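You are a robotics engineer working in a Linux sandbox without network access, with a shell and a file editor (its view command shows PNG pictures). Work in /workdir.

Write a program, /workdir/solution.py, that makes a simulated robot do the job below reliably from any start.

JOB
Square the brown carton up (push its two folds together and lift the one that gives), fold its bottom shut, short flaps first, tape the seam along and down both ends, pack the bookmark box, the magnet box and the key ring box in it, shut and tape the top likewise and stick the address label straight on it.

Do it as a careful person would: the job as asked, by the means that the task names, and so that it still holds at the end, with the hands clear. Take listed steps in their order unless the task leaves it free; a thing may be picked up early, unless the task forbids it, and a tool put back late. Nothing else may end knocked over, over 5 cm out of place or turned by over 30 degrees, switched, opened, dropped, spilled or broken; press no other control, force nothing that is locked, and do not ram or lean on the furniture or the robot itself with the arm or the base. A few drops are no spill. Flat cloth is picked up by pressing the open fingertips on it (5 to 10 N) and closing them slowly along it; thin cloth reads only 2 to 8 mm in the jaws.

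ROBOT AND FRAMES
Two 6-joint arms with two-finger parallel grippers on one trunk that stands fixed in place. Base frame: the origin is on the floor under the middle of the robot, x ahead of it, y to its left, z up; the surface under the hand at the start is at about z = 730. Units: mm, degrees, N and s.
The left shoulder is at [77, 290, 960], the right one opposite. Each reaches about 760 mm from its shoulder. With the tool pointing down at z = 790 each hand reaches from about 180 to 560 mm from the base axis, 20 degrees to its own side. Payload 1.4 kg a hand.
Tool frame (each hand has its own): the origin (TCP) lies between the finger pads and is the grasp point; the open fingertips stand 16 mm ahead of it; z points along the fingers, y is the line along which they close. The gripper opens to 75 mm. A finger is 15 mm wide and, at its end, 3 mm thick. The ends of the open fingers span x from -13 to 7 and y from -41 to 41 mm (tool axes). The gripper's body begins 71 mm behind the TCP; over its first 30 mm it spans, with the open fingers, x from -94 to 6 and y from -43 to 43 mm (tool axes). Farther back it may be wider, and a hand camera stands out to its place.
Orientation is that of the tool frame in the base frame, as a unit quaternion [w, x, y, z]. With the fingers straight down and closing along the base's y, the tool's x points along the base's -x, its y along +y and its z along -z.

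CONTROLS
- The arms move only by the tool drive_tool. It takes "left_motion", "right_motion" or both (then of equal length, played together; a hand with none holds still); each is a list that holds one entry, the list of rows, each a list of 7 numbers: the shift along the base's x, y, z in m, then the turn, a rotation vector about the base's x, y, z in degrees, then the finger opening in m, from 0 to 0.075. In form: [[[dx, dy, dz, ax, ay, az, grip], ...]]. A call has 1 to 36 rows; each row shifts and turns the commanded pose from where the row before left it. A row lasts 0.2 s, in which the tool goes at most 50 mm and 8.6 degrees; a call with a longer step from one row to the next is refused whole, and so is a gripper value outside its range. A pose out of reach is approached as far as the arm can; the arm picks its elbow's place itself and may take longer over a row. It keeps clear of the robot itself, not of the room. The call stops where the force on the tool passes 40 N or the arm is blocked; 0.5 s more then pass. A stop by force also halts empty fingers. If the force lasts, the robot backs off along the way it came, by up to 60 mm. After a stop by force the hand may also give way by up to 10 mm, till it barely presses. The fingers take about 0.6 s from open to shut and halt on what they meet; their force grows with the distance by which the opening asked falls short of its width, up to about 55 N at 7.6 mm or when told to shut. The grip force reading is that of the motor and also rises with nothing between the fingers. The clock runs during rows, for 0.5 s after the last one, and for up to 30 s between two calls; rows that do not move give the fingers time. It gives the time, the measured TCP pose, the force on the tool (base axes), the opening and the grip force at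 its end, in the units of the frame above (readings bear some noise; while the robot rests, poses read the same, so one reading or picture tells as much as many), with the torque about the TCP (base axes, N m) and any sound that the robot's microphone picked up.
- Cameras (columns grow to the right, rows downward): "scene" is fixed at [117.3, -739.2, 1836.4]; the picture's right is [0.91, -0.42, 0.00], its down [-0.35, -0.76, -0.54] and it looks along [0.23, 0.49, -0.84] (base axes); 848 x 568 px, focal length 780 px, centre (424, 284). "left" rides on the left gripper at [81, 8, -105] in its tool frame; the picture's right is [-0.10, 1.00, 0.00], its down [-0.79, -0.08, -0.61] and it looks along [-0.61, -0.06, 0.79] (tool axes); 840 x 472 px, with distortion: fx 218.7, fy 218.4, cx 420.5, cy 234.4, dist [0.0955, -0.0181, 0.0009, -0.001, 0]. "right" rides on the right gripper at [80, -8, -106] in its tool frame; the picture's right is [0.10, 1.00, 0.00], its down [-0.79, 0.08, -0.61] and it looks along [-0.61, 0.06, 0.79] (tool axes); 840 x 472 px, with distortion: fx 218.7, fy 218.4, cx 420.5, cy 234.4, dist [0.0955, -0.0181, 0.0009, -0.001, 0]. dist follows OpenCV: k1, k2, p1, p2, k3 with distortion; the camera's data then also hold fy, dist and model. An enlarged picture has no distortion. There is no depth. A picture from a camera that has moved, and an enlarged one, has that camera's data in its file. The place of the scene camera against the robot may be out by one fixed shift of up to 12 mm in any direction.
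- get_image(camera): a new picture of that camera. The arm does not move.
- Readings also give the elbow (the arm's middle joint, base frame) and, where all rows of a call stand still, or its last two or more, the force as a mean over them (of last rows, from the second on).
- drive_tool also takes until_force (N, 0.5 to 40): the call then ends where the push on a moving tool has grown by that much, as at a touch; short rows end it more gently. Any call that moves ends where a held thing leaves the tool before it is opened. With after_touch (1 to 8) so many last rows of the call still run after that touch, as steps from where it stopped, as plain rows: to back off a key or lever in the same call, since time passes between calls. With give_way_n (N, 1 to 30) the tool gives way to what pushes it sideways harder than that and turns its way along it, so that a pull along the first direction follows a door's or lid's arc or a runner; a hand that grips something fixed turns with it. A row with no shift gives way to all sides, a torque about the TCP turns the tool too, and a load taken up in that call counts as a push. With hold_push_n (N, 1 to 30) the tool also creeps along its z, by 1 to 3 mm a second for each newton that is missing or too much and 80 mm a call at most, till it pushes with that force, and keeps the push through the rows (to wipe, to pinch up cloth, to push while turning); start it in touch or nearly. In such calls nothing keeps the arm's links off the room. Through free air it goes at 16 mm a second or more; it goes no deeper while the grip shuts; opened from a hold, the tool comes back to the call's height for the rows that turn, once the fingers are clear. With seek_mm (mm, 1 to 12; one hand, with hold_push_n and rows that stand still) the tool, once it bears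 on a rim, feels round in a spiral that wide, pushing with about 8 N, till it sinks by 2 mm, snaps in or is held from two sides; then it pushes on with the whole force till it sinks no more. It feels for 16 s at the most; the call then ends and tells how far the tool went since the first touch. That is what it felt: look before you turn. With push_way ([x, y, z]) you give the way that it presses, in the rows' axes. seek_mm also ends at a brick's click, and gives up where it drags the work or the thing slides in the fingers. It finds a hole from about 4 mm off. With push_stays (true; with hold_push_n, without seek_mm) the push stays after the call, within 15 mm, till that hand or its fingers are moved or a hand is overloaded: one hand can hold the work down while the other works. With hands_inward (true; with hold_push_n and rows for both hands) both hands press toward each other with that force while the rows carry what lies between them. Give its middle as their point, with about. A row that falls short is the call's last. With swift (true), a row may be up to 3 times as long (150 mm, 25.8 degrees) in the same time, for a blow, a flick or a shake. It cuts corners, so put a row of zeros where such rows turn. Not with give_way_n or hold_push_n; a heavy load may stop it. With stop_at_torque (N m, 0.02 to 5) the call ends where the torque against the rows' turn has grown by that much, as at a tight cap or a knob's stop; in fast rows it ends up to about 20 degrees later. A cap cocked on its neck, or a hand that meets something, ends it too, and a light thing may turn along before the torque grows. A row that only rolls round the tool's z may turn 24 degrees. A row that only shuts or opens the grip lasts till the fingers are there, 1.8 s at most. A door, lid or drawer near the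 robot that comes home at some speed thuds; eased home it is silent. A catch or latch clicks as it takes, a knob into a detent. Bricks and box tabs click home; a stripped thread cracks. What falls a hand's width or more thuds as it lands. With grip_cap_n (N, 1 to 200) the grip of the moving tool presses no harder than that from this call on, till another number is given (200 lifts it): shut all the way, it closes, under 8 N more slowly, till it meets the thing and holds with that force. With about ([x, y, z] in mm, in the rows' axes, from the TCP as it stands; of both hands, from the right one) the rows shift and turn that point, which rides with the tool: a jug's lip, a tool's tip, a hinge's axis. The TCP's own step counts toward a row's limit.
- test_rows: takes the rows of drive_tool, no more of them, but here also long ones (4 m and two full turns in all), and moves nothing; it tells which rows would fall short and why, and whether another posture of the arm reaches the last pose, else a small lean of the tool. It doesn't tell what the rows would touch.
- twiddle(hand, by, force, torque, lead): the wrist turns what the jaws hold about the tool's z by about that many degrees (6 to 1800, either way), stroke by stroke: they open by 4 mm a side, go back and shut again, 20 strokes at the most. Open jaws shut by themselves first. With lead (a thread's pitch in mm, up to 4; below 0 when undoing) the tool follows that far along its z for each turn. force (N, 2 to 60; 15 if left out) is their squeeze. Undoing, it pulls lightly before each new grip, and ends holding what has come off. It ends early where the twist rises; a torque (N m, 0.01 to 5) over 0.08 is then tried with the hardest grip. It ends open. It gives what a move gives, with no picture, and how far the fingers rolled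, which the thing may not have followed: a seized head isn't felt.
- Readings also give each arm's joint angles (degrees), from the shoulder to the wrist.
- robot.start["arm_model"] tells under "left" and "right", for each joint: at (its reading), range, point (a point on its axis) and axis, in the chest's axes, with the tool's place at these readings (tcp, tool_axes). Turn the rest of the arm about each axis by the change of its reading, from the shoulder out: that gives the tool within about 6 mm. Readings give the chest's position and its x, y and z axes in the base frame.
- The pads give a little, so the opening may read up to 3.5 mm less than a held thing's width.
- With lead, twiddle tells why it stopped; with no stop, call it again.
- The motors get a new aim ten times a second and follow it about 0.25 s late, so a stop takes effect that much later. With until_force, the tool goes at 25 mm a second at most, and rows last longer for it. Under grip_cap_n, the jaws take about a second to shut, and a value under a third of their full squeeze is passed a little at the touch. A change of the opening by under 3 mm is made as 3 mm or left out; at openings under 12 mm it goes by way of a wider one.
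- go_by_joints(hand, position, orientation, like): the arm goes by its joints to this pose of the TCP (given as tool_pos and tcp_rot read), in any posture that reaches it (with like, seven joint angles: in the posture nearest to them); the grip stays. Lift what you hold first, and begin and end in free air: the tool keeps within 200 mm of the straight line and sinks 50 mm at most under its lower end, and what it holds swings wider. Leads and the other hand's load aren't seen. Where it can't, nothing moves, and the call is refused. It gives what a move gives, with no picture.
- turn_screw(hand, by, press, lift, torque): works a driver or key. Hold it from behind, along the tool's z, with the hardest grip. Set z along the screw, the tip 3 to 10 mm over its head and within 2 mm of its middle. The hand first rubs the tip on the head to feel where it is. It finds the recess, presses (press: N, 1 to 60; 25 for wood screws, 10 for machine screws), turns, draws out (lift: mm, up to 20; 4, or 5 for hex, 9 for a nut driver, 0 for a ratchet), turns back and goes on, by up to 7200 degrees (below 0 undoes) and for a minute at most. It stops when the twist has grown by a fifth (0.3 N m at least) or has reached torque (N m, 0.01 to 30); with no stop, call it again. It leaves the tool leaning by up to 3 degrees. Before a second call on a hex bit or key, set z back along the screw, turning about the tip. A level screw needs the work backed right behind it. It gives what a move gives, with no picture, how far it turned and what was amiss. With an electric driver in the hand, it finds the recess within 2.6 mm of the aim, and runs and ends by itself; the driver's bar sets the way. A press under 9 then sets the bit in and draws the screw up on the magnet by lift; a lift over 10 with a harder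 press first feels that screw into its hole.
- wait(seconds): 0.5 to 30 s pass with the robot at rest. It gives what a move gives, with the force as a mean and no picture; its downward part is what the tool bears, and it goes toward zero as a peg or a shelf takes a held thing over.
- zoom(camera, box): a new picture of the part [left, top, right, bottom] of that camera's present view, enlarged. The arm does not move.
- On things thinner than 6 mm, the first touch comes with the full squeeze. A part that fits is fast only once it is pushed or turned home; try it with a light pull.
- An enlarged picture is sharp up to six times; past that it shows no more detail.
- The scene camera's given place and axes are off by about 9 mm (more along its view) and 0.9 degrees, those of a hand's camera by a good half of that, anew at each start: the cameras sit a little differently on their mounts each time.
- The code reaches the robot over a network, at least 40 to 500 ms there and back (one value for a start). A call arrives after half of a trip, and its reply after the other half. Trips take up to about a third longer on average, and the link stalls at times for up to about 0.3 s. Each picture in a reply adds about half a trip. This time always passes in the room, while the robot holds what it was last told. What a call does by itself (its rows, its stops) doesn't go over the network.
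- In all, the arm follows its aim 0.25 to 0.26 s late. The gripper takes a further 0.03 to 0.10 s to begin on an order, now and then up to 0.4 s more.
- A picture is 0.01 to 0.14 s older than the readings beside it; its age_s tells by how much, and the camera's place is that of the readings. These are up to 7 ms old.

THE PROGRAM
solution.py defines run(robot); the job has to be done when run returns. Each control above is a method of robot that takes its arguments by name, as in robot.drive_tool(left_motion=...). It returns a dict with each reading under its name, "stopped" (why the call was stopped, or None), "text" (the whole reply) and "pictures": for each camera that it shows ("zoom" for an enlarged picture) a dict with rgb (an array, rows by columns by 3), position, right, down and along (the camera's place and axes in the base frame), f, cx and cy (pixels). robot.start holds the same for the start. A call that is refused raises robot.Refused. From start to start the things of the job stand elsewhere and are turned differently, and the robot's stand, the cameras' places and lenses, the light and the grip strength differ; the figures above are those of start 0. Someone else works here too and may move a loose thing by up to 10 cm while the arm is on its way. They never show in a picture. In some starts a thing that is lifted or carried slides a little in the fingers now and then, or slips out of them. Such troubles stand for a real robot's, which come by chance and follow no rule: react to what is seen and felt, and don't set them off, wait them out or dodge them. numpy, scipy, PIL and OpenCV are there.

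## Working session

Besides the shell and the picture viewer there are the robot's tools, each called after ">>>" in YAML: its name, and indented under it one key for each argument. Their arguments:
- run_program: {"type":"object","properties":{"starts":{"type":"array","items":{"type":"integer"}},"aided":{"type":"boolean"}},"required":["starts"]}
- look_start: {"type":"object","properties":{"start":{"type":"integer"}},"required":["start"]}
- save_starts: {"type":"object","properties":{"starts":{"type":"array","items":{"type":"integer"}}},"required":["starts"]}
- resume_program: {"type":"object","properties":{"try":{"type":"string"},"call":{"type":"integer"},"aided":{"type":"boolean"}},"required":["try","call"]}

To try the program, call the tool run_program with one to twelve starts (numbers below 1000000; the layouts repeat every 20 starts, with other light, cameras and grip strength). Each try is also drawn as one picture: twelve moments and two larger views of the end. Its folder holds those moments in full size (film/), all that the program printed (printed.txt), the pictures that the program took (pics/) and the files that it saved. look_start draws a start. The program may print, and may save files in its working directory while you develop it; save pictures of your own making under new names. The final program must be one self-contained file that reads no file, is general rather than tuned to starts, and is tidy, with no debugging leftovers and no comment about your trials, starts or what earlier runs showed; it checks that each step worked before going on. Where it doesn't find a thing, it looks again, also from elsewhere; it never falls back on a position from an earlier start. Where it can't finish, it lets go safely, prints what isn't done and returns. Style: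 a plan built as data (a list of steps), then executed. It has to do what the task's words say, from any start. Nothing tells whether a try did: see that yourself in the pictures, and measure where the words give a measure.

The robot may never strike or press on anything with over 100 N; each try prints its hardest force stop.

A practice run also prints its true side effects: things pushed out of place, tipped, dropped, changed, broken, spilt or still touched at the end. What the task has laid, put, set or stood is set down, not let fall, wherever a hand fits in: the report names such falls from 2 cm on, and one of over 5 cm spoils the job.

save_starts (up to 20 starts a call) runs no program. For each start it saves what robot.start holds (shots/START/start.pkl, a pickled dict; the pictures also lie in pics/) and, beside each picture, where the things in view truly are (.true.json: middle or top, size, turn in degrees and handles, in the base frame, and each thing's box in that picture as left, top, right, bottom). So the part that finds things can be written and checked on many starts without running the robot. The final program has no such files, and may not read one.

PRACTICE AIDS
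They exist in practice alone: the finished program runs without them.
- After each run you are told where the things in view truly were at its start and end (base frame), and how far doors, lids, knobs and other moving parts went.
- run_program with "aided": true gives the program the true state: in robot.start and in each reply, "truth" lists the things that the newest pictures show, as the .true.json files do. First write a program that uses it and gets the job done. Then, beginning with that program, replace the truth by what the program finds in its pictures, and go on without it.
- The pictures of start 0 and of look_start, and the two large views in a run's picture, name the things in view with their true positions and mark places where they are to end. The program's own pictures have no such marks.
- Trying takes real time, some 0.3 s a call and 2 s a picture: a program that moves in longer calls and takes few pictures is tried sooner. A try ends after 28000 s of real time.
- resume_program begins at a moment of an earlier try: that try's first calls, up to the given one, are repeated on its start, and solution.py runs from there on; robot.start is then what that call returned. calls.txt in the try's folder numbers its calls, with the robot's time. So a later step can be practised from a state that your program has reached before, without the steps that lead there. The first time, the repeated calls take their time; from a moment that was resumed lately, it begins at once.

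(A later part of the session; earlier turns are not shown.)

```bash
cd /workdir/dev; ./S 087; ./T 087_start2 7 14 48
```

```text
087_start12: last step 7 FAILED cpu 101 rej 16
    About to set the boxes aside: the bookmark box has moved.
    Trying to fold the bottom's short flaps: the carton gives way instead of its flaps.
    About to fold the bottom's short flaps: the carton has moved.
    Trying to fold the bottom's long flaps: the carton has not come along.
    About to fold the bottom's long flaps: the carton has moved.
    Trying to fold the bottom's long flaps: the carton has not come along.
    Trying to fold the bottom's long flaps: the carton has not come along.
087_start2: last step 7 FAILED cpu 85 rej 6
    Trying to fold the bottom's long flaps: the near flap does not go down.
    Trying to fold the bottom's long flaps: the near flap does not go down.
    Trying to fold the bottom's long flaps: the carton can't be found.
087_start4: last step 3 FAILED cpu 181 rej 9
    Trying to square the carton up: the carton's folds do not give.
    Trying to square the carton up: the carton's folds do not give.
    Trying to square the carton up: left hand out of reach, approached as far as the arm can: row 21 (row 21: the arm would meet the robot's body.
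087_start6: last step 6 FAILED cpu 116 rej 9
    Trying to fold the bottom's short flaps: the carton gives way instead of its flaps.
    Trying to fold the bottom's short flaps: the carton can't be found.
    Trying to fold the bottom's short flaps: no free way for the left and right hand.
087_start7: last step 7 FAILED cpu 89 rej 12
    Trying to fold the bottom's long flaps: the near flap does not go down.
    Trying to fold the bottom's long flaps: the carton can't be found.
    Trying to fold the bottom's long flaps: the carton can't be found.
#290 bend_far/m R[469,-119,938] F[2,0,4] g0 c[415,-102,862] w88 b:87,89,0,66
#291 leave_long/g L[382,-26,931] F[0,0,1] g26 c[415,-102,861] w88 b:87,89,0,65
#292 leave_long/m L[335,3,934] F[0,-1,0] g26 
#293 press_far/m R[464,-124,912] F[-1,1,7] g0 d[-10,-8,-10] c[414,-103,861] w88 b:90,90,0,90
  see carton p63 m0.78/1136 [418,-108,861] y47 err[4,-5,0]~1 sh87 fl[89,94,1,105] 
#297 pinch_long/m L[272,-76,986] F[0,0,1] g50 
#299 pinch_long/m L[302,-112,959] F[-2,1,0] g50 
#300 pinch_long/g L[304,-112,961] F[-1,2,0] g3 c[414,-103,861] w88 b:90,90,1,90
#301 bend_long/m L[322,-94,950] F[2,0,2] g2 c[414,-104,861] w88 b:90,90,39,90
#302 leave_long/g L[322,-93,949] F[0,-1,-1] g34 c[414,-104,861] w88 b:90,90,36,90
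#303 leave_long/m L[303,-51,971] F[0,-1,0] g34 c[414,-104,861] w88 b:90,90,34,90
  see carton p64 m0.80/1040 [413,-110,861] y46 err[-1,-7,0]~2 sh87 fl[89,94,34,105] 
#306 press_near/m L[331,-82,992] F[0,0,0] g40 
#308 press_near/m L[362,-68,923] F[-7,5,14] g40 d[-7,23,-24] c[418,-102,861] w88 b:90,90,77,90
#309 press_near/m L[358,-60,924] F[-5,1,13] g40 d[-10,35,-27] c[418,-100,861] w88 b:90,90,76,90
#310 press_near/m L[358,-55,923] F[-4,-3,13] g40 d[-13,45,-31] c[420,-100,861] w88 b:90,90,77,90
PRINT Trying to fold the bottom's long flaps: the near flap does not go down.
#311 free_hands:2962 
#312 back_off/m L[336,-9,1017] F[0,0,-1] g40 c[418,-100,861] w88 b:90,90,42,90
#313 back_off/m R[459,-131,1011] F[-2,-1,-1] g25 c[400,-117,861] w88 b:89,89,42,53
  see carton p65 m0.48/2304 [499,-31,861] y43 err[27,48,0]~86 sh109 fl[85,87,93,71] REJECTED
  see carton p66 m0.51/4352 [460,-64,861] y42 err[61,52,0]~1 sh87 fl[89,94,90,105] REJECTED
  see carton p67 m0.88/4400 [398,-119,861] y42 err[-2,-2,0]~1 sh88 fl[52,107,41,89] 
  see carton p68 m0.93/800 [398,-118,861] y42 err[-1,-1,0]~1 sh88 fl[54,107,40,89] 
#328 catch_far/m R[457,-131,962] F[2,0,1] g0 
#329 press_far/m R[447,-140,911] F[1,0,12] g0 d[-12,-9,-10] c[400,-117,861] w88 b:90,90,42,90
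  see carton p69 m0.88/1152 [400,-120,861] y42 err[0,-3,0]~0 sh88 fl[90,90,43,90] 
#333 press_near/m L[328,-86,990] F[0,-1,1] g40 
#335 press_near/m L[353,-78,925] F[-7,4,16] g40 d[-9,26,-26] c[413,-115,861] w88 b:90,90,70,90
#336 press_near/m L[348,-65,923] F[-3,-4,9] g40 d[-9,36,-26] c[413,-114,861] w88 b:90,90,75,90
#337 press_near/m L[349,-63,922] F[-5,-2,12] g40 d[-10,44,-30] c[414,-114,861] w88 b:90,90,77,90
PRINT Trying to fold the bottom's long flaps: the near flap does not go down.
#338 free_hands:2962 
#339 back_off/m L[330,-15,1015] F[0,0,-1] g40 c[410,-113,861] w88 b:90,90,44,90
#340 back_off/m R[441,-148,1007] F[-2,0,-2] g25 c[385,-128,861] w88 b:89,89,44,53
```

```bash
cd /workdir/dev; ./T 087_start12 5; ./T 087_start12 6 1 40;  ./T 087_start12 7 1 24
```

```text
== 5 set it square
  see carton p49 m0.93/2336 [427,-93,861] y35 err[-1,0,0]~2 sh65 fl[-7,-3,0,0] 
#219 carry/m L[358,-1,952] F[-1,1,0] g75 R[486,-187,951] F[-2,0,-1] g75 
#220 carry/g L[358,-2,951] F[-1,2,-1] g3 R[487,-186,951] F[0,0,0] g3 c[428,-94,861] w65 b:1,-1,0,1
#221 carry/m L[374,33,957] F[1,-1,0] g3 R[375,-192,957] F[-2,0,-1] g3 c[380,-80,867] w91 b:0,-1,0,1
#222 carry/m L[375,32,951] F[0,-2,4] g3 R[376,-192,951] F[0,-1,3] g3 c[382,-81,861] w90 b:0,-1,0,1
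#223 carry/g L[375,32,951] F[1,0,0] g70 R[375,-193,949] F[-1,0,-1] g70 c[382,-82,861] w87 b:0,-1,0,1
#224 carry/m L[356,31,1011] F[2,-2,1] g75 R[358,-194,1011] F[1,0,-1] g75 
  see carton p51 m0.85/2176 [379,-79,861] y2 err[-2,3,0]~2 sh86 fl[-11,-1,2,-1] 
== 5 done call 226 cpu 2
== 6 fold the bottom's short flaps
  see carton p53 m0.93/2768 [379,-80,861] y2 err[-3,3,0]~1 sh88 fl[-1,1,-1,2] 
#233 fold_shorts/m L[378,51,968] F[-2,2,-1] g40 R[385,-210,967] F[3,0,0] g40 
#234 fold_shorts/m L[373,6,957] F[-2,4,3] g40 R[392,-166,961] F[0,-4,3] g40 c[379,-82,861] w49 b:12,9,-6,-4
  see carton p55 m0.33/2464 [386,-85,861] y3 err[7,-1,0]~60 sh88 fl[-6,38,-5,34] REJECTED
#237 fold_shorts/m L[380,70,1013] F[-3,0,-1] g40 R[386,-232,1013] F[-2,1,-1] g40 c[379,-80,861] w55 b:1,1,-1,-1
PRINT Trying to fold the bottom's short flaps: the carton gives way instead of its flaps.
#238 free_hands:2962 
#239 back_off/m L[370,93,1104] F[0,0,-1] g40 c[379,-80,861] w55 b:1,1,-1,-1
#240 back_off/m R[376,-255,1055] F[-1,1,-1] g40 
  see carton p56 m0.60/2064 [384,-78,861] y13 err[4,11,0]~38 sh95 fl[8,4,-15,-4] REJECTED
  see carton p57 m0.59/3072 [363,-69,861] y26 err[-16,13,0]~12 sh65 fl[-3,10,-2,0] REJECTED
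  see carton p58 m0.52/6176 [425,-61,861] y7 err[24,-17,0]~56 sh82 fl[31,80,-3,3] REJECTED
  see carton p59 m0.71/6400 [374,-59,861] y34 err[-6,29,0]~14 sh70 fl[7,60,1,0] 
  see carton p61 m0.60/2320 [376,-64,861] y34 err[-4,22,0]~11 sh66 fl[4,54,1,1] REJECTED
  see carton p62 m0.67/1504 [383,-62,861] y28 err[5,19,0]~8 sh61 fl[2,57,-11,-9] REJECTED
  see carton p62 m0.77/1728 [395,-68,861] y23 err[16,12,0]~17 sh64 fl[-2,17,3,0] 
PRINT About to fold the bottom's short flaps: the carton has moved.
  see carton p64 m0.62/2288 [387,-72,861] y28 err[8,9,0]~9 sh62 fl[6,11,4,3] REJECTED
  see carton p65 m0.77/1840 [385,-70,861] y26 err[6,10,0]~12 sh62 fl[2,13,7,0] 
#270 carry/m L[330,31,952] F[0,0,0] g75 R[429,-171,951] F[-1,0,1] g75 
#271 carry/g L[332,28,952] F[1,-2,1] g3 R[427,-170,949] F[-2,0,0] g3 c[376,-72,862] w59 b:-1,-1,-1,-1
#272 carry/m L[375,33,958] F[1,0,1] g3 R[373,-192,957] F[-2,0,-2] g3 c[369,-81,868] w87 b:0,-1,-1,-1
#273 carry/m L[375,32,951] F[0,0,3] g3 R[373,-192,950] F[1,1,1] g3 c[370,-81,862] w87 b:0,0,-1,-1
#274 carry/g L[375,33,950] F[0,0,-1] g70 R[374,-192,950] F[-2,0,0] g70 c[368,-82,860] w85 b:0,0,-1,-1
#275 carry/m L[356,31,1011] F[2,-2,1] g75 R[358,-190,1010] F[1,0,1] g75 
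  see carton p67 m0.69/2112 [380,-87,861] y1 err[13,-7,1]~4 sh82 fl[0,18,2,-1] 
  see carton p69 m0.64/2240 [372,-78,861] y3 err[5,4,1]~2 sh84 fl[0,18,3,-2] REJECTED
  see carton p70 m0.80/1520 [368,-79,861] y1 err[0,2,1]~4 sh84 fl[0,17,0,-2] 
#292 carry/m L[360,34,949] F[0,0,0] g75 R[363,-192,953] F[-1,0,0] g75 
#293 carry/g L[360,33,948] F[0,0,-1] g3 R[363,-192,952] F[-1,1,0] g3 c[368,-82,860] w82 b:0,0,-1,-1
#294 carry/m L[374,33,956] F[2,-3,0] g3 R[375,-192,961] F[-1,1,-3] g3 c[380,-80,868] w87 b:1,0,-1,-1
#295 carry/m L[373,32,952] F[2,0,7] g3 d[0,1,-3] R[374,-193,956] F[1,0,9] g3 d[-1,1,-5] c[380,-82,863] w87 b:0,0,-1,-1
#296 carry/g L[372,31,952] F[0,0,0] g70 R[374,-194,953] F[0,1,0] g70 c[384,-82,861] w86 b:0,0,-1,-1
#297 carry/m L[356,30,1010] F[1,-2,1] g75 R[355,-191,1012] F[0,0,0] g75 
  see carton p72 m0.74/2128 [384,-80,861] y3 err[0,4,0]~2 sh88 fl[-10,6,0,2] 
  see carton p74 m0.93/2800 [382,-81,861] y3 err[-3,2,0]~1 sh87 fl[-4,-2,-3,1] 
#307 fold_shorts/m L[379,51,967] F[-2,2,-1] g40 R[391,-210,969] F[1,0,0] g40 
#308 fold_shorts/m L[380,15,955] F[-1,7,0] g40 d[0,-16,5] R[390,-171,958] F[0,-5,3] g40 c[387,-84,861] w86 b:27,31,-1,-1
  see carton p76 m0.70/2576 [376,-85,861] y-1 err[-11,-1,0]~9 sh89 fl[-3,27,-2,27] 
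== 7 fold the bottom's long flaps
  see carton p79 m0.97/1248 [384,-83,861] y3 err[-4,0,0]~1 sh87 fl[-1,67,2,67] 
#319 pinch_long/m L[460,45,976] F[2,0,0] g50 
#322 pinch_long/m L[461,-9,967] F[-2,0,0] g50 
#323 pinch_long/g L[463,-9,967] F[0,0,0] g3 c[388,-84,862] w87 b:68,69,-2,0
#324 draw_by_far_flap/m L[418,9,969] F[1,-1,2] g3 c[416,-100,864] w87 b:68,69,-2,0
#325 bend_far/t R[372,-136,1026] F[0,1,-1] g75 
#326 bend_far/t R[378,-133,1028] F[-1,0,-1] g75 
  see carton p81 m0.65/2224 [413,-97,861] y47 err[-3,3,-3]~3 sh87 fl[0,64,0,67] REJECTED
PRINT Trying to fold the bottom's long flaps: the carton has not come along.
#329 free_hands:2962 
#330 back_off/m L[382,44,1032] F[0,1,-1] g28 c[418,-101,861] w87 b:68,69,-1,0
#331 back_off/m R[368,-144,1093] F[-2,0,-1] g75 
  see carton p82 m0.89/1552 [415,-101,861] y46 err[-3,0,0]~1 sh87 fl[92,67,-2,69] 
  see carton p83 m0.83/1248 [417,-99,861] y46 err[-1,2,0]~1 sh87 fl[95,67,-4,69] 
#342 catch_far/m R[465,-119,925] F[1,0,2] g0 c[418,-102,861] w88 b:68,77,-1,0
#343 press_far/m R[464,-124,906] F[0,1,1] g0 c[418,-104,861] w88 b:68,94,-1,0
  see carton p84 m0.64/1200 [419,-104,861] y46 err[1,0,0]~1 sh87 fl[101,86,-2,106] REJECTED
  see carton p85 m0.88/1696 [414,-104,861] y45 err[-4,1,0]~1 sh87 fl[93,64,-2,95] 
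#351 pinch_long/m L[263,-73,988] F[-1,0,1] g50 
#353 pinch_long/m L[298,-105,957] F[-1,2,0] g50 
#354 pinch_long/g L[299,-104,957] F[0,1,0] g3 c[418,-105,862] w88 b:68,94,-2,0
#355 bend_long/m L[341,-98,990] F[3,-1,4] g3 c[413,-135,878] w92 b:70,99,14,0
#356 leave_long/g L[326,-88,959] F[0,1,1] g34 c[417,-132,876] w92 b:77,93,9,0
```

```bash
cd /workdir/dev; ./T 087_start6 5; ./T 087_start6 6 1 16
```

```text
== 5 set it square
  see carton p69 m0.89/2368 [384,-87,861] y36 err[-1,2,0]~1 sh66 fl[-3,-1,1,-2] 
#303 carry/m L[315,2,954] F[-1,1,0] g75 R[446,-179,953] F[0,-1,0] g75 
#304 carry/g L[315,2,953] F[0,-1,3] g3 R[446,-179,951] F[1,0,0] g3 c[386,-88,862] w66 b:0,1,0,0
#305 carry/m L[360,31,959] F[1,-2,0] g3 R[391,-191,958] F[-2,0,-2] g3 c[380,-80,868] w90 b:1,0,0,0
#306 carry/m L[360,30,954] F[0,0,5] g3 R[393,-191,952] F[0,0,0] g3 c[382,-80,862] w90 b:0,0,0,0
#307 carry/g L[360,30,954] F[0,0,0] g70 R[391,-191,950] F[1,1,1] g70 c[380,-82,861] w87 b:0,0,0,0
#308 carry/m L[343,24,1012] F[-1,0,0] g75 R[373,-193,1012] F[1,0,0] g75 
  see carton p71 m0.80/2368 [388,-86,861] y8 err[8,-5,0]~2 sh86 fl[0,-6,-4,-1] 
== 5 done call 310 cpu 2
== 6 fold the bottom's short flaps
  see carton p73 m0.94/2832 [379,-81,861] y9 err[-2,1,0]~0 sh87 fl[-2,3,-1,0] 
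#317 fold_shorts/m L[361,50,966] F[-1,1,0] g40 R[401,-210,967] F[1,0,1] g40 
#318 fold_shorts/m L[365,4,957] F[-1,4,3] g40 R[405,-166,959] F[2,-4,4] g39 c[381,-82,861] w49 b:12,9,-7,-4
  see carton p75 m0.25/2768 [386,-76,861] y14 err[5,10,0]~49 sh90 fl[-7,30,3,38] REJECTED
#321 fold_shorts/m L[362,70,1013] F[-2,1,-1] g40 R[406,-231,1012] F[-1,1,-1] g40 c[381,-80,861] w52 b:1,1,-1,-1
PRINT Trying to fold the bottom's short flaps: the carton gives way instead of its flaps.
#322 free_hands:2962 
#323 back_off/m L[350,94,1105] F[-2,0,-1] g40 c[381,-80,861] w52 b:1,1,-1,-1
#324 back_off/m R[403,-245,1032] F[-2,0,-1] g40 
  see carton p76 m0.61/1664 [398,-130,861] y43 err[9,-32,0]~34 sh92 fl[-9,30,42,5] REJECTED
  see carton p77 m0.47/3616 [440,-54,861] y10 err[38,-12,0]~51 sh86 fl[32,100,-5,1] REJECTED
  see carton p78 m0.54/5648 [423,-58,861] y17 err[26,-15,0]~52 sh77 fl[6,21,-5,1] REJECTED
  see carton p79 m0.49/7472 [437,-54,861] y10 err[36,-13,0]~51 sh86 fl[98,60,-6,1] REJECTED
PRINT Trying to fold the bottom's short flaps: the carton can't be found.
#335 free_hands:2962 
```

```bash
cd /workdir/dev; W=170 ./T 087_start4 3 1 62 | cut -c1-150
```

```text
== 3 square the carton up
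  see carton p36 m0.79/2944 [362,-284,738] y-12 err[-1,3,2]~2 sh3 fl[0,0,0,0] 
#129 drag/m L[340,-160,764] F[1,-1,-1] g0 R[338,-397,767] F[1,-1,0] g0 
#132 drag/f L[342,-162,741] F[1,0,2] g0  >>  10: the force on the tool changed by as much as was asked
#133 drag/f R[338,-397,745] F[0,0,2] g0 c[362,-286,737] w2 b:0,0,0,0 t:0,0,0,0 >>  8: the force on the tool changed by as much as was asked
#134 drag/m L[375,-65,740] F[1,-5,8] g0 d[-4,23,-8] R[362,-300,744] F[-1,-4,13] g0 d[2,16,-4] c[386,-207,736] w2 b:0,0,0,0
#135 drag/m L[376,-50,739] F[0,-4,7] g0 d[-5,24,-6] R[367,-288,744] F[-2,-5,13] g0 d[4,19,-3] c[390,-196,736] w2 b:0,0,0,0
#136 drag/m L[375,-44,739] F[2,-5,8] g0 d[-5,21,-6] R[370,-281,744] F[-3,-5,12] g0 d[5,17,-3] c[391,-189,736] w2 b:0,0,0,0
#137 drag/m L[376,-48,784] F[1,0,-1] g0 R[373,-283,786] F[0,0,-2] g0 
  see carton p38 m0.73/2896 [390,-188,738] y-12 err[-1,1,2]~2 sh3 fl[0,0,0,0] 
  see carton p40 m0.80/2768 [389,-186,738] y-12 err[-1,3,2]~2 sh3 fl[0,0,0,0] 
#144 prise/m L[259,-94,744] F[0,1,0] g0 R[306,-382,746] F[0,0,1] g0 
#147 prise/f R[306,-381,733] F[1,-2,3] g0  >>  6: the force on the tool changed by as much as was asked
#148 prise/m R[306,-381,733] F[-1,-1,-1] g0 
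#149 prise/f L[263,-95,732] F[0,0,4] g0  >>  7: the force on the tool changed by as much as was asked
#150 prise/m L[288,-99,735] F[0,-1,1] g0 c[398,-192,736] w2 b:0,0,0,0
#151 prise/m L[286,-99,731] F[-1,-2,20] g0 d[-9,1,-14] 
#152 prise/m R[308,-365,733] F[1,0,-1] g0 
#153 prise/m R[308,-364,732] F[-1,-5,4] g0 
#154 prise/m R[314,-326,824] F[0,-1,-1] g0 c[399,-191,736] w2 b:0,0,0,0
#155 prise/m R[308,-355,762] F[0,0,0] g0 
#156 prise/m R[305,-387,793] F[0,1,-1] g0 
#157 prise/m L[265,-95,781] F[0,0,-1] g0 
  see carton p42 m0.79/2848 [398,-190,738] y-14 err[-1,1,2]~2 sh3 fl[0,0,0,0] 
  see carton p44 m0.80/2800 [397,-189,739] y-14 err[-1,2,3]~2 sh4 fl[0,0,0,0] 
#164 prise/m L[273,-92,747] F[0,1,0] g0 R[307,-383,746] F[0,0,1] g0 
#166 prise/f R[307,-380,732] F[1,-2,4] g0  >>  5: the force on the tool changed by as much as was asked
#167 prise/m R[307,-379,733] F[0,1,0] g0 
#168 prise/f L[273,-90,732] F[0,0,1] g0  >>  6: the force on the tool changed by as much as was asked
#169 prise/m L[293,-93,734] F[-3,1,6] g0 c[401,-190,736] w2 b:0,0,0,0
#170 prise/m L[291,-93,730] F[-3,-1,27] g0 d[-9,1,-18] 
#171 prise/m R[310,-363,733] F[0,0,0] g0 
#172 prise/m R[310,-362,732] F[-1,-6,4] g0 d[3,7,1] 
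#173 prise/m R[318,-324,824] F[0,0,0] g0 c[405,-189,740] w2 b:0,0,0,1
#174 prise/m R[311,-352,763] F[1,0,1] g0 
#175 prise/m R[307,-382,793] F[0,1,0] g0 
#176 prise/m L[272,-89,778] F[0,-1,0] g0 c[404,-188,737] w2 b:0,0,0,1
  see carton p46 m0.77/2912 [402,-187,738] y-14 err[-1,2,2]~3 sh3 fl[0,0,0,0] 
  see carton p48 m0.73/2624 [403,-186,738] y-14 err[0,2,2]~3 sh3 fl[0,0,0,0] 
#183 drag/m L[429,-73,769] F[0,0,1] g0 R[376,-296,768] F[1,0,1] g0 
#186 drag/f L[430,-74,741] F[-2,1,2] g0 c[404,-188,736] w2 b:0,0,0,0 t:-1,0,1,0 >>  9: the force on the tool changed by as much as was asked
#187 drag/f R[376,-298,745] F[2,0,3] g0  >>  8: the force on the tool changed by as much as was asked
#188 drag/m L[428,-71,739] F[1,-4,11] g0 d[-13,18,-10] R[375,-295,744] F[1,-2,15] g0 d[-10,10,-4] 
#189 drag/m L[422,-63,738] F[0,-4,8] g0 d[-15,22,-9] R[374,-289,744] F[1,-4,12] g0 d[-13,14,-4] c[400,-181,736] w2 b:0,0,0,0
#190 drag/m L[417,-56,739] F[0,-4,9] g0 d[-13,20,-8] R[373,-282,744] F[0,-4,12] g0 d[-15,13,-3] c[398,-174,736] w2 b:0,0,0,0
#191 drag/m L[418,-58,784] F[0,0,-1] g0 R[372,-284,785] F[-1,-1,-1] g0 
  see carton p50 m0.63/2688 [403,-171,738] y-12 err[5,3,2]~2 sh3 fl[0,0,0,0] REJECTED
  see carton p51 m0.71/1728 [397,-173,738] y-11 err[-1,1,2]~2 sh3 fl[0,0,0,0] REJECTED
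  see carton p51 m0.87/1680 [396,-170,741] y-12 err[-2,4,6]~3 sh6 fl[0,0,0,0] 
  see carton p53 m0.77/2928 [397,-172,738] y-11 err[-1,2,2]~2 sh3 fl[0,0,0,0] 
#201 prise/m L[268,-79,746] F[0,2,0] g0 R[315,-368,746] F[0,0,0] g0 
#204 prise/f R[317,-367,732] F[2,0,2] g0  >>  5: the force on the tool changed by as much as was asked
#205 prise/m R[318,-367,732] F[-1,0,1] g0 
#206 prise/f L[268,-82,731] F[0,0,4] g0  >>  6: the force on the tool changed by as much as was asked
#207 prise/m L[289,-88,734] F[-2,0,4] g0 c[402,-176,736] w2 b:0,0,0,0
#208 prise/m L[287,-88,730] F[-3,0,23] g0 d[-7,0,-15] 
#209 prise/m R[319,-352,732] F[0,-3,1] g0 
#210 prise/m R[319,-350,732] F[0,-8,8] g0 d[3,9,1] 
#211 prise/m R[325,-312,823] F[1,0,0] g0 c[406,-174,736] w2 b:0,0,0,0
#212 prise/m R[320,-340,762] F[1,1,1] g0 
#213 prise/m R[317,-372,792] F[0,0,0] g0 
#214 prise/m L[267,-85,778] F[0,0,-1] g0 
```

```bash
cd /workdir/dev; for s in 6 2; do W=170 ./T 087_start$s 3 | grep -E "prise|push_f|see" | cut -c1-130 | sed -E 's/ b:[-0-9,]+//; s/ >>.*//' | head -34; echo; done
```

```text
  see carton p36 m0.78/2640 [281,-271,738] y-5 err[-2,0,2]~2 sh3 fl[0,0,0,0] 
  see carton p38 m0.78/2640 [383,-214,738] y-5 err[-2,1,2]~2 sh3 fl[0,0,0,0] 
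  see carton p40 m0.79/2544 [384,-215,738] y-5 err[-1,0,2]~2 sh3 fl[0,0,0,0] 
  see carton p42 m0.80/2512 [390,-213,738] y-5 err[6,2,2]~2 sh3 fl[0,0,0,0] 
  see carton p44 m0.77/2864 [382,-214,738] y-4 err[-2,1,3]~2 sh4 fl[0,0,0,0] 
#158 prise/m L[245,-139,749] F[0,-1,0] g0 R[325,-417,747] F[-1,1,1] g0 
#160 prise/f R[324,-416,730] F[2,-2,2] g0 
#161 prise/m R[324,-417,730] F[1,-2,2] g0 
#162 prise/f L[243,-136,730] F[0,1,0] g0 
#163 prise/m L[263,-136,732] F[-4,3,7] g0 d[2,0,-5] c[386,-216,736] w2
#164 prise/m L[261,-135,729] F[-2,-1,25] g0 d[-9,0,-20] 
#165 prise/m R[324,-413,730] F[0,-8,8] g0 d[1,13,0] 
#166 prise/m R[323,-377,820] F[1,0,0] g0 
#167 prise/m R[321,-405,760] F[0,0,0] g0 
#168 prise/m R[322,-438,790] F[-1,0,0] g0 
#169 prise/m L[243,-134,775] F[0,1,0] g0 c[384,-214,736] w2
  see carton p46 m0.79/2928 [382,-214,738] y-5 err[-2,0,2]~2 sh3 fl[0,0,0,0] 
  see carton p48 m0.79/2512 [383,-214,738] y-5 err[-1,0,2]~2 sh3 fl[0,0,0,0] 
  see carton p50 m0.78/2512 [390,-214,738] y-5 err[6,1,2]~2 sh3 fl[0,0,0,0] 
  see carton p52 m0.71/2880 [385,-214,738] y-4 err[2,0,2]~3 sh3 fl[0,0,0,0] 
#192 prise/m L[247,-139,748] F[0,2,2] g0 R[328,-417,747] F[1,0,1] g0 
#194 prise/f R[328,-418,730] F[0,0,2] g0 
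#195 prise/m R[328,-418,730] F[0,-1,3] g0 
#196 prise/f L[246,-138,731] F[0,1,0] g0 
#197 prise/m L[267,-137,733] F[-1,2,4] g0 c[388,-216,736] w2
#198 prise/m L[265,-136,729] F[-3,1,22] g0 d[-10,0,-19] 
#199 prise/m R[328,-404,730] F[1,-2,1] g0 
#200 prise/m R[329,-399,730] F[1,-5,3] g0 
#201 prise/m R[329,-362,821] F[0,0,-1] g0 c[390,-214,737] w2
#202 prise/m R[328,-391,760] F[0,1,-1] g0 
#203 prise/m R[329,-423,790] F[0,-1,-1] g0 
#204 prise/m L[246,-137,777] F[1,-3,1] g0 c[391,-214,737] w2
  see carton p54 m0.81/2896 [389,-214,738] y-5 err[-2,0,2]~3 sh3 fl[0,0,0,0] 
  see carton p56 m0.80/2864 [388,-213,738] y-5 err[-3,1,2]~3 sh3 fl[0,0,0,0] 

  see carton p34 m0.81/2832 [451,-208,738] y-11 err[-5,-2,2]~2 sh3 fl[0,0,0,0] 
#135 prise/m L[323,-119,746] F[0,0,0] g0 R[369,-402,746] F[-1,0,0] g0 
#137 prise/f R[372,-404,731] F[1,-1,4] g0 
#138 prise/m R[372,-402,731] F[0,-1,0] g0 
#139 prise/f L[322,-116,731] F[0,2,0] g0 
#140 prise/m L[344,-118,733] F[-2,2,3] g0 c[460,-208,736] w2
#141 prise/m L[342,-118,729] F[-1,0,19] g0 d[-19,6,-23] 
#142 prise/m R[375,-396,730] F[0,-6,5] g0 d[1,7,1] 
#143 prise/m R[379,-360,823] F[1,0,-1] g0 
#144 prise/m R[374,-389,761] F[0,0,1] g0 
#145 prise/m R[370,-419,791] F[1,0,0] g0 
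#146 prise/m L[320,-114,776] F[-1,0,-1] g0 
  see carton p36 m0.75/2880 [455,-210,737] y-12 err[-4,-3,1]~2 sh3 fl[0,0,0,0] 
  see carton p38 m0.84/2816 [455,-210,738] y-12 err[-4,-2,2]~2 sh3 fl[0,0,0,0] 
#154 prise/m L[327,-115,747] F[0,0,1] g0 R[375,-405,749] F[0,0,1] g0 
#157 prise/f R[371,-403,730] F[1,-1,3] g0 
#158 prise/m R[370,-403,730] F[2,-2,4] g0 
#159 prise/f L[329,-118,731] F[-1,-2,2] g0 
#160 prise/m L[353,-125,733] F[-1,4,4] g0 c[466,-210,736] w2
#161 prise/m L[350,-124,727] F[-3,0,23] g0 d[-19,7,-23] 
#162 prise/m R[371,-400,730] F[0,-9,12] g0 d[0,14,-1] 
#163 prise/m R[374,-363,818] F[0,0,0] g0 
#164 prise/m R[366,-391,759] F[-1,0,0] g0 
#165 prise/m R[362,-423,787] F[0,-1,-1] g0 
#166 prise/m L[329,-120,777] F[0,0,0] g0 
  see carton p40 m0.80/2896 [463,-214,738] y-13 err[-3,-4,2]~2 sh3 fl[0,0,0,0] 
  see carton p42 m0.84/2848 [461,-212,737] y-13 err[-5,-2,1]~2 sh3 fl[0,0,0,0] 
#175 prise/m L[336,-118,750] F[1,0,1] g0 R[374,-405,746] F[0,0,0] g0 
#178 prise/f R[373,-404,731] F[0,-1,2] g0 
#179 prise/m R[373,-403,731] F[1,-2,2] g0 
#180 prise/f L[336,-113,730] F[0,-1,2] g0 
#181 prise/m L[360,-115,732] F[-4,2,7] g0 d[0,0,-5] c[471,-213,736] w2
#182 prise/m L[357,-115,727] F[-4,1,27] g0 d[-20,8,-27] 
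#183 prise/m R[372,-388,731] F[1,-1,0] g0 
```

```bash
cd /workdir/dev; cat > op.py <<'EOF'
import sys,glob,re
for d in sorted(glob.glob('/workdir/runs/*')):
    n=d.split('/')[-1]
    if int(n[:3])<int(sys.argv[1]): continue
    try: L=open(d+'/log.txt').read().split('== 3 square')[1].split('== 3 ')[0].split('\n')
    except Exception: continue
    seq=[];w=2
    for l in L:
        m=re.search(r' w(\d+)',l); w=int(m.group(1)) if m else w
        f=re.match(r'#\d+ (prise|push_folds|drag|approach)',l)
        if f:
            k=f.group(1)[:2]
            if not seq or seq[-1][0]!=k: seq.append([k,w,w])
            seq[-1][1]=max(seq[-1][1],w); seq[-1][2]=w
    print(n,' '.join(f'{k}' + (f'{a}/{b}' if k!='dr' else '') for k,a,b in seq if k!='ap'))
EOF
python3 op.py 72;  W=170 ./T 087_start6 3 | grep -E "push_f" | cut -c1-130 | sed -E 's/ b:[-0-9,]+//; s/ >>.*//' | head -14;W=170 ./T 087_start4 3 | grep -E "push_f" | cut -c1-130 | sed -E 's/ b:[-0-9,]+//; s/ >>.*//' | head -14
```

```text
077_start3 dr pr33/9 pu95/39
078_start3 dr pr33/9 pu7/4
079_start3 dr pr32/9 pu126/62
081_start2 pr2/2 pr35/9 pu130/74
081_start7 pr35/9 pu123/64
082_start2 pr35/10 pu9/5
082_start3 dr pr33/6 pr36/9 dr pr9/9 dr dr pu130/62
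082_start7 pr2/2 pr33/9 pu123/65
083_start2 pr34/9 pu9/2
083_start7 pr2/2 pr36/10 pu10/2
084_start2 pr34/9 pu25/2 pr36/10 pu39/34 pr11/11 pu35/22
084_start6 dr dr dr dr dr dr dr dr dr
084_start7 pr35/10 pu48/15 pu52/17 pu48/10
085_start2 pr35/10 pu120/56
085_start6 dr pr2/2 dr pr2/2 dr pr2/2 dr pr2/2 pu2/2 pr2/2 dr pr2/2 dr dr pr2/2 dr dr pr2/2 pu2/2 dr pr2/2 dr pr2/2 dr pr2/2 dr pr2/2 pu2/2
085_start7 pr2/2 pr34/9 pu119/59
086_start2 pr2/2 pr2/2 pr31/7 pr8/8 pu132/74
086_start4 dr dr dr pr2/2 dr pr2/2 dr dr pr2/2
086_start6 dr pr2/2 dr pr2/2 dr pr2/2 dr pr2/2 dr pr2/2 dr pr2/2 pu2/2
086_start7 pr30/6 pr32/10 pu124/68
087_start12 dr pr36/10 pu120/64
087_start2 pr2/2 pr2/2 pr35/10 pu127/67
087_start4 dr pr2/2 pr2/2 dr pr2/2 dr pr2/2 pu3/2 dr dr dr pr2/2 pr2/2 dr pr2/2 dr pr2/2 pu2/2 dr pr2/2 dr
087_start6 dr dr pr2/2 dr pr2/2 pr2/2 pr33/9 pu128/65
087_start7 pr34/10 pu120/63
#251 push_folds/m L[407,-10,744] F[-1,0,0] g0 R[385,-407,764] F[0,0,0] g26 
#254 push_folds/f L[405,-13,733] F[-2,3,6] g0 
#255 push_folds/m L[405,-12,731] F[-2,4,7] g0 d[-6,4,-7] 
#256 push_folds/m R[392,-375,758] F[-1,-3,2] g22 c[408,-204,749] w2 t:0,0,0,0
#258 push_folds/m R[392,-372,756] F[1,-4,0] g26 c[408,-203,747] w10
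#259 push_folds/m R[396,-365,788] F[0,-10,1] g24 d[-4,7,4] c[410,-200,763] w18
#260 push_folds/m R[397,-350,820] F[0,-9,2] g24 d[-3,8,4] c[410,-191,778] w31
#261 push_folds/m R[399,-325,848] F[0,-9,6] g23 d[-4,6,2] c[412,-178,794] w48
#262 push_folds/m R[402,-304,866] F[1,-9,4] g24 d[-4,8,4] c[413,-168,802] w58
#263 push_folds/m R[402,-271,882] F[0,-2,2] g26 c[413,-150,810] w73
#264 push_folds/m R[404,-238,889] F[2,-1,2] g26 c[414,-132,814] w86
#265 push_folds/m R[403,-239,885] F[-1,-2,16] g27 d[-5,-16,-18] c[414,-130,814] w87
#266 push_folds/m L[404,-1,735] F[1,-1,0] g0 c[414,-130,814] w86
#267 push_folds/m L[387,106,901] F[0,-1,-2] g0 
#261 push_folds/m L[437,29,745] F[0,0,1] g0 R[367,-365,747] F[0,0,1] g26 
#263 push_folds/f L[438,26,734] F[-1,-1,1] g0 
#264 push_folds/m L[437,27,732] F[-1,1,4] g0 
#265 push_folds/m R[377,-332,741] F[0,0,0] g26 c[411,-164,739] w3 t:-1,0,1,-1
#267 push_folds/m R[378,-331,741] F[-1,-7,5] g26 d[-1,4,4] 
#268 push_folds/m R[378,-327,771] F[-1,-6,0] g26 c[411,-162,755] w2
#269 push_folds/m R[378,-320,802] F[-4,-18,4] g23 d[4,18,12] c[410,-160,772] w2
#270 push_folds/m R[379,-312,828] F[-6,-25,8] g23 d[8,31,15] c[410,-156,785] w2
#271 push_folds/m R[372,-361,743] F[-1,2,0] g26 c[410,-168,736] w2
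#447 push_folds/m L[440,25,745] F[-1,0,0] g0 R[361,-366,747] F[1,-1,0] g26 
#449 push_folds/f L[440,24,734] F[-1,-1,0] g0 
#450 push_folds/m L[440,25,732] F[-1,0,4] g0 
#451 push_folds/m R[371,-333,741] F[-1,0,0] g26 c[409,-166,739] w2 t:0,0,0,0
#453 push_folds/m R[371,-331,741] F[0,-5,5] g26 d[0,4,4] c[409,-165,739] w2
```

```bash
cd /workdir/dev; for s in 12 7; do W=170 ./T 087_start$s 3 | grep -E "prise|see" | cut -c1-130 | sed -E 's/ b:[-0-9,]+//; s/ >>.*//' | tail -17 | head -12; echo; done;  W=170 ./T 087_start6 3 | grep -E "prise|see" | cut -c1-130 | sed -E 's/ b:[-0-9,]+//; s/ >>.*//' | tail -31 | head -26; python3 - <<'EOF'
import json,glob
f=sorted(glob.glob('/workdir/shots/4/pics/*scene*.true.json'))[0]
for t in json.load(open(f))['things']:
    if 'carton' in t['name']: print({k:v for k,v in t.items() if k not in('box','handles')})
EOF
```

```text
  see carton p38 m0.88/2864 [453,-177,738] y-2 err[-2,4,2]~2 sh3 fl[0,0,0,0] 
  see carton p40 m0.84/2848 [453,-177,738] y-2 err[-2,4,2]~2 sh3 fl[0,0,0,0] 
#144 prise/m L[309,-108,746] F[0,0,1] g0 R[405,-383,745] F[0,0,0] g0 
#147 prise/f R[407,-383,731] F[2,0,2] g0 
#148 prise/m R[409,-384,732] F[-1,0,0] g0 
#149 prise/f L[313,-109,731] F[0,0,3] g0 
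#150 prise/m L[338,-110,733] F[-2,1,1] g0 c[463,-182,736] w2
#151 prise/m L[336,-109,728] F[-2,-2,20] g0 d[-18,2,-21] 
#152 prise/m R[406,-367,732] F[0,0,1] g0 
#153 prise/m R[405,-365,731] F[2,-4,2] g0 
#154 prise/m R[408,-337,819] F[1,-3,-1] g0 c[465,-166,780] w36
#155 prise/m R[406,-362,761] F[-1,-1,1] g0 c[464,-180,752] w13

  see carton p36 m0.77/2864 [444,-174,738] y3 err[-3,-4,2]~2 sh3 fl[0,0,0,0] 
#131 prise/m L[296,-115,745] F[-1,0,1] g0 R[414,-384,745] F[0,0,0] g0 
#134 prise/f R[415,-383,731] F[1,-1,2] g0 
#135 prise/m R[415,-383,733] F[-1,0,0] g0 
#136 prise/f L[297,-119,731] F[-1,0,0] g0 
#137 prise/m L[320,-118,733] F[-2,2,4] g0 c[453,-170,736] w2
#138 prise/m L[318,-118,729] F[-2,0,20] g0 d[-17,0,-22] 
#139 prise/m R[412,-365,734] F[-2,0,0] g0 
#140 prise/m R[412,-364,733] F[1,-5,2] g0 
#141 prise/m R[412,-336,820] F[1,-5,-3] g0 c[454,-155,780] w34
#142 prise/m R[414,-360,762] F[0,-3,1] g0 c[454,-166,751] w13
#143 prise/m R[414,-386,793] F[0,-1,-1] g0 c[454,-168,748] w10

  see carton p54 m0.81/2896 [389,-214,738] y-5 err[-2,0,2]~3 sh3 fl[0,0,0,0] 
  see carton p56 m0.80/2864 [388,-213,738] y-5 err[-3,1,2]~3 sh3 fl[0,0,0,0] 
#211 prise/m L[251,-136,748] F[0,-1,0] g0 R[329,-415,746] F[-1,0,0] g0 
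#214 prise/f R[329,-416,730] F[0,-1,2] g0 
#215 prise/m R[330,-416,731] F[0,-1,0] g0 
#216 prise/f L[250,-136,730] F[0,1,3] g0 
#217 prise/m L[272,-138,733] F[-1,-1,6] g0 c[394,-215,737] w2
#218 prise/m L[271,-137,730] F[-2,-1,24] g0 d[-10,0,-19] 
#219 prise/m R[330,-401,731] F[0,-1,0] g0 
#220 prise/m R[330,-398,731] F[0,-4,2] g0 c[394,-215,736] w2
#221 prise/m R[332,-362,822] F[1,-1,-1] g0 c[396,-214,737] w2
#222 prise/m R[329,-390,761] F[-1,1,1] g0 
#223 prise/m R[330,-423,791] F[1,-1,-2] g0 
#224 prise/m L[250,-136,776] F[0,2,0] g0 
  see carton p58 m0.79/2928 [394,-213,738] y-5 err[-2,0,1]~3 sh3 fl[0,0,0,0] 
  see carton p60 m0.78/2864 [393,-213,738] y-5 err[-3,0,2]~3 sh3 fl[0,0,0,0] 
#231 prise/m L[254,-136,746] F[0,-1,1] g0 R[332,-416,747] F[-1,0,0] g0 
#234 prise/f R[333,-416,730] F[1,-2,4] g0 
#235 prise/m R[333,-415,730] F[0,-2,2] g0 
#236 prise/f L[256,-137,731] F[0,-2,2] g0 
#237 prise/m L[280,-139,734] F[-2,2,2] g0 c[402,-214,737] w2
#238 prise/m L[278,-139,730] F[-2,0,20] g0 d[-13,2,-18] 
#239 prise/m R[334,-400,730] F[-1,-3,1] g0 
#240 prise/m R[333,-397,730] F[1,-5,3] g0 
#241 prise/m R[341,-372,816] F[0,-4,-3] g0 c[406,-199,780] w33
#242 prise/m R[332,-393,758] F[-1,0,0] g0 c[406,-210,750] w11
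{'name': 'brown carton', 'centre': [379.0, -208.0, 732.0], 'size': [220.0, 101.0, 4.0], 'yaw': -102.0, 'tilt': 0, 'foot_top_z': [730.0, 733.0]}
{'name': 'brown carton inside', 'top': [336.0, -199.0, 813.0], 'size': [208.0, 148.0], 'yaw': -102.0}
{'name': 'brown carton left bottom flap', 'centre': [300.0, -161.0, 738.0], 'moves': 'turns', 'axis': [-0.21, -0.98, 0.03], 'pivot': [340.0, -169.0, 738.0], 'now': 0.0, 'shut_open': [90.0, 0.0]}
{'name': 'brown carton left wall', 'centre': [386.0, -179.0, 738.0], 'moves': 'turns', 'axis': [-0.98, 0.21, 0.0], 'pivot': [369.0, -257.0, 739.0], 'now': 2.0, 'shut_open': [90.0, 0.0]}
{'name': 'brown carton front bottom flap', 'centre': [290.0, -189.0, 732.0], 'moves': 'turns', 'axis': [0.21, 0.98, 0.0], 'pivot': [330.0, -198.0, 732.0], 'now': 0.0, 'shut_open': [90.0, 0.0]}
{'name': 'brown carton back bottom flap', 'centre': [256.0, -345.0, 741.0], 'moves': 'turns', 'axis': [-0.21, -0.98, 0.0], 'pivot': [296.0, -354.0, 741.0], 'now': 0.0, 'shut_open': [90.0, 0.0]}
{'name': 'brown carton back wall', 'centre': [345.0, -365.0, 741.0], 'moves': 'turns', 'axis': [-0.98, 0.21, 0.0], 'pivot': [322.0, -472.0, 739.0], 'now': 178.0, 'shut_open': [90.0, 0.0]}
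{'name': 'brown carton left top flap', 'centre': [471.0, -197.0, 738.0], 'moves': 'turns', 'axis': [0.21, 0.98, -0.03], 'pivot': [431.0, -189.0, 738.0], 'now': 0.0, 'shut_open': [90.0, 0.0]}
{'name': 'brown carton front top flap', 'centre': [468.0, -228.0, 732.0], 'moves': 'turns', 'axis': [-0.21, -0.98, 0.0], 'pivot': [429.0, -219.0, 732.0], 'now': 0.0, 'shut_open': [90.0, 0.0]}
{'name': 'brown carton right bottom flap', 'centre': [254.0, -376.0, 735.0], 'moves': 'turns', 'axis': [0.21, 0.98, -0.03], 'pivot': [293.0, -384.0, 735.0], 'now': -0.0, 'shut_open': [90.0, 0.0]}
```

```bash
cd /workdir/dev; X=zzzz W=250 ./T 087_start4 3 | tail -22 | cut -c1-230 | sed -E 's/ b:[-0-9,]+//' | head -16
```

```text
  see carton p117 m0.80/2912 [406,-171,738] y-9 err[-1,1,2]~3 sh4 fl[0,0,0,0] 
#507 approach/t L[425,-57,786] F[2,-2,0] g0 
#508 approach/t R[388,-283,785] F[1,0,0] g0 
  see carton p119 m0.69/2464 [407,-171,738] y-9 err[-1,0,2]~3 sh4 fl[0,0,0,0] 
#511 drag/m L[425,-57,768] F[0,1,2] g0 R[390,-283,768] F[0,0,1] g0 
#512 drag/s R[389,-284,767] F[0,0,0] g0 
#513 drag/s R[391,-285,767] F[-2,0,2] g0 
#514 drag/f L[424,-56,741] F[0,1,3] g0 c[408,-172,736] w2 t:-1,0,1,-0 >>  10: the force on the tool changed by as much as was asked
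#515 drag/f R[391,-286,745] F[0,0,1] g0  >>  8: the force on the tool changed by as much as was asked
#516 drag/m L[422,-57,739] F[3,1,12] g0 d[-8,5,-9] R[388,-285,745] F[4,1,6] g0 
#517 drag/m L[420,-57,738] F[1,-1,11] g0 d[-9,7,-9] R[374,-284,745] F[4,0,5] g0 c[404,-172,736] w2
#518 drag/m L[419,-57,739] F[2,-1,11] g0 d[-9,7,-9] R[366,-283,745] F[2,0,5] g0 c[400,-171,736] w2
#519 drag/m L[421,-57,785] F[0,0,-1] g0 R[371,-284,785] F[0,0,-1] g0 
  see carton p121 m0.67/2560 [399,-171,738] y-10 err[0,0,2]~2 sh3 fl[0,0,0,0] REJECTED
#522 park/t L[203,502,1024] F[0,0,1] g74 
#523 view_from/t R[333,-190,950] F[-1,0,-2] g75 
```

```bash
cd /workdir/dev; cat > st.py <<'EOF'
import sys,glob,re,collections,numpy as np
B=collections.defaultdict(lambda:[0,0,0])
for d in sorted(glob.glob('/workdir/runs/*')):
    if int(d.split('/')[-1][:3])<int(sys.argv[1]): continue
    try: L=open(d+'/log.txt').read().split('\n')
    except Exception: continue
    for l in L:
        m=re.search(r'see carton p\d+ m([\d.]+)/(\d+) \[(\d+),(-?\d+),(\d+)\] y\S+ err\[(-?\d+),(-?\d+),(-?\d+)\]~(\d+)',l)
        if not m: continue
        e=np.hypot(int(m[6]),int(m[7]))+int(m[9])/2; k='flat' if int(m[5])<760 else 'up'
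        B[k,min(int(float(m[1])*100)//4*4,84) if float(m[1])>.48 else 44][int(e>8)+int(e>15)]+=1
for k in sorted(B): print(k,B[k])
EOF
python3 st.py 77
```

```text
('flat', 44) [0, 1, 0]
('flat', 48) [0, 1, 0]
('flat', 52) [2, 2, 3]
('flat', 56) [3, 1, 4]
('flat', 60) [8, 0, 7]
('flat', 64) [8, 3, 0]
('flat', 68) [19, 2, 1]
('flat', 72) [20, 2, 1]
('flat', 76) [63, 8, 1]
('flat', 80) [104, 11, 1]
('flat', 84) [58, 17, 6]
('up', 44) [0, 6, 88]
('up', 48) [1, 0, 13]
('up', 52) [2, 0, 9]
('up', 56) [3, 1, 6]
('up', 60) [8, 0, 5]
('up', 64) [14, 1, 2]
('up', 68) [7, 3, 3]
('up', 72) [18, 0, 0]
('up', 76) [18, 7, 3]
('up', 80) [22, 6, 0]
('up', 84) [95, 11, 2]
```

```bash
cd /workdir/dev; cat > q1.py <<'EOF'
from why import *
def sp(carton, angle, lift, tilt, pitch, up=0):
    return {hand: tip_at(carton.on_flap(hand, angle, 60, -4 * SIDE[hand], lift) + up * UP, rz(carton.yaw) @ ry(-pitch) @ leaning(-90 * SIDE[hand], tilt), 40.0) for hand in HANDS}
for n in (2,3,9):
  for k in (6,17):
    job=state(n,k); c=job.carton; print(n,k,c.centre.round(),round(c.yaw))
    for tilt in (45,55,65):
        for pitch in (12,0):
            print('  ',tilt,pitch,why(job,[sp(c,0,40,tilt,pitch,45),sp(c,0,40,tilt,pitch),sp(c,10,3,tilt,pitch),sp(c,25,3,tilt,pitch)],below=25))
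    if k==6:
        for s in (140,150,160):
            print('  bent',s,[why(job,[short_pinch(replace(c,shear=s).placed(c.centre,c.yaw-f*(s-90)),8)],below=25) for f in (0.5,0.6,0.7)])
EOF
python3 q1.py
```

```text
2 6 [380. -80. 861.] 0
   45 12 
   45 0 0r:J4=85(8)
   55 12 
   55 0 0r:J4=90(-5)
   65 12 0r:J6=-123(-16) 1r:J6=-124(-17)
   65 0 0r:J4=97(-28) 1r:J6=-119(-2)
  bent 140 ['', '', '']
  bent 150 ['', '', '']
  bent 160 ['0l:J4=86(6)', '0l:J4=84(11)', '0l:J4=84(12)']
2 17 [380. -80. 783.] 0
   45 12 
   45 0 
   55 12 
   55 0 
   65 12 0r:J6=-124(-18) 1r:J6=-124(-18)
   65 0 0r:J6=-119(-3) 1r:J6=-119(-3)
3 6 [380. -80. 861.] 0
   45 12 
   45 0 0r:J4=90(-7) 1r:J4=80(24)
   55 12 0r:J4=81(20)
   55 0 0r:J4=94(-19) 1r:J4=84(11)
   65 12 0r:J6=-122(-13) 1r:J6=-122(-13)
   65 0 0r:J4=102(-43) 1r:J4=92(-13)
  bent 140 ['0l:J4=80(25)', '', '']
  bent 150 ['0l:J4=86(5)', '0l:J4=85(9)', '0l:J4=85(10)']
  bent 160 ['0l:J4=99(-32)', '0l:far-11', '0l:far-12']
3 17 [380. -80. 783.] 0
   45 12 
   45 0 
   55 12 
   55 0 
   65 12 0r:J6=-122(-13) 1r:J6=-122(-13)
   65 0 0r:J6=-118(-0) 1r:J6=-118(-0)
9 6 [380. -80. 861.] 0
   45 12 
   45 0 0r:J4=90(-7) 1r:J4=80(24)
   55 12 0r:J4=82(17)
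   55 0 0r:J4=95(-21) 1r:J4=85(10)
   65 12 0r:J4=93(-16) 1r:J6=-122(-13)
   65 0 0r:J4=103(-45) 1r:J4=93(-15)
  bent 140 ['', '', '']
  bent 150 ['0l:J4=82(17)', '0l:J4=81(22)', '']
  bent 160 ['0l:J4=91(-8)', '0l:J4=90(-6)', '0l:far-10']
9 17 [380. -80. 783.] 0
   45 12 
   45 0 
   55 12 
   55 0 
   65 12 0r:J6=-122(-13) 1r:J6=-122(-13)
   65 0 0r:J6=-118(1) 1r:J6=-118(1)
```

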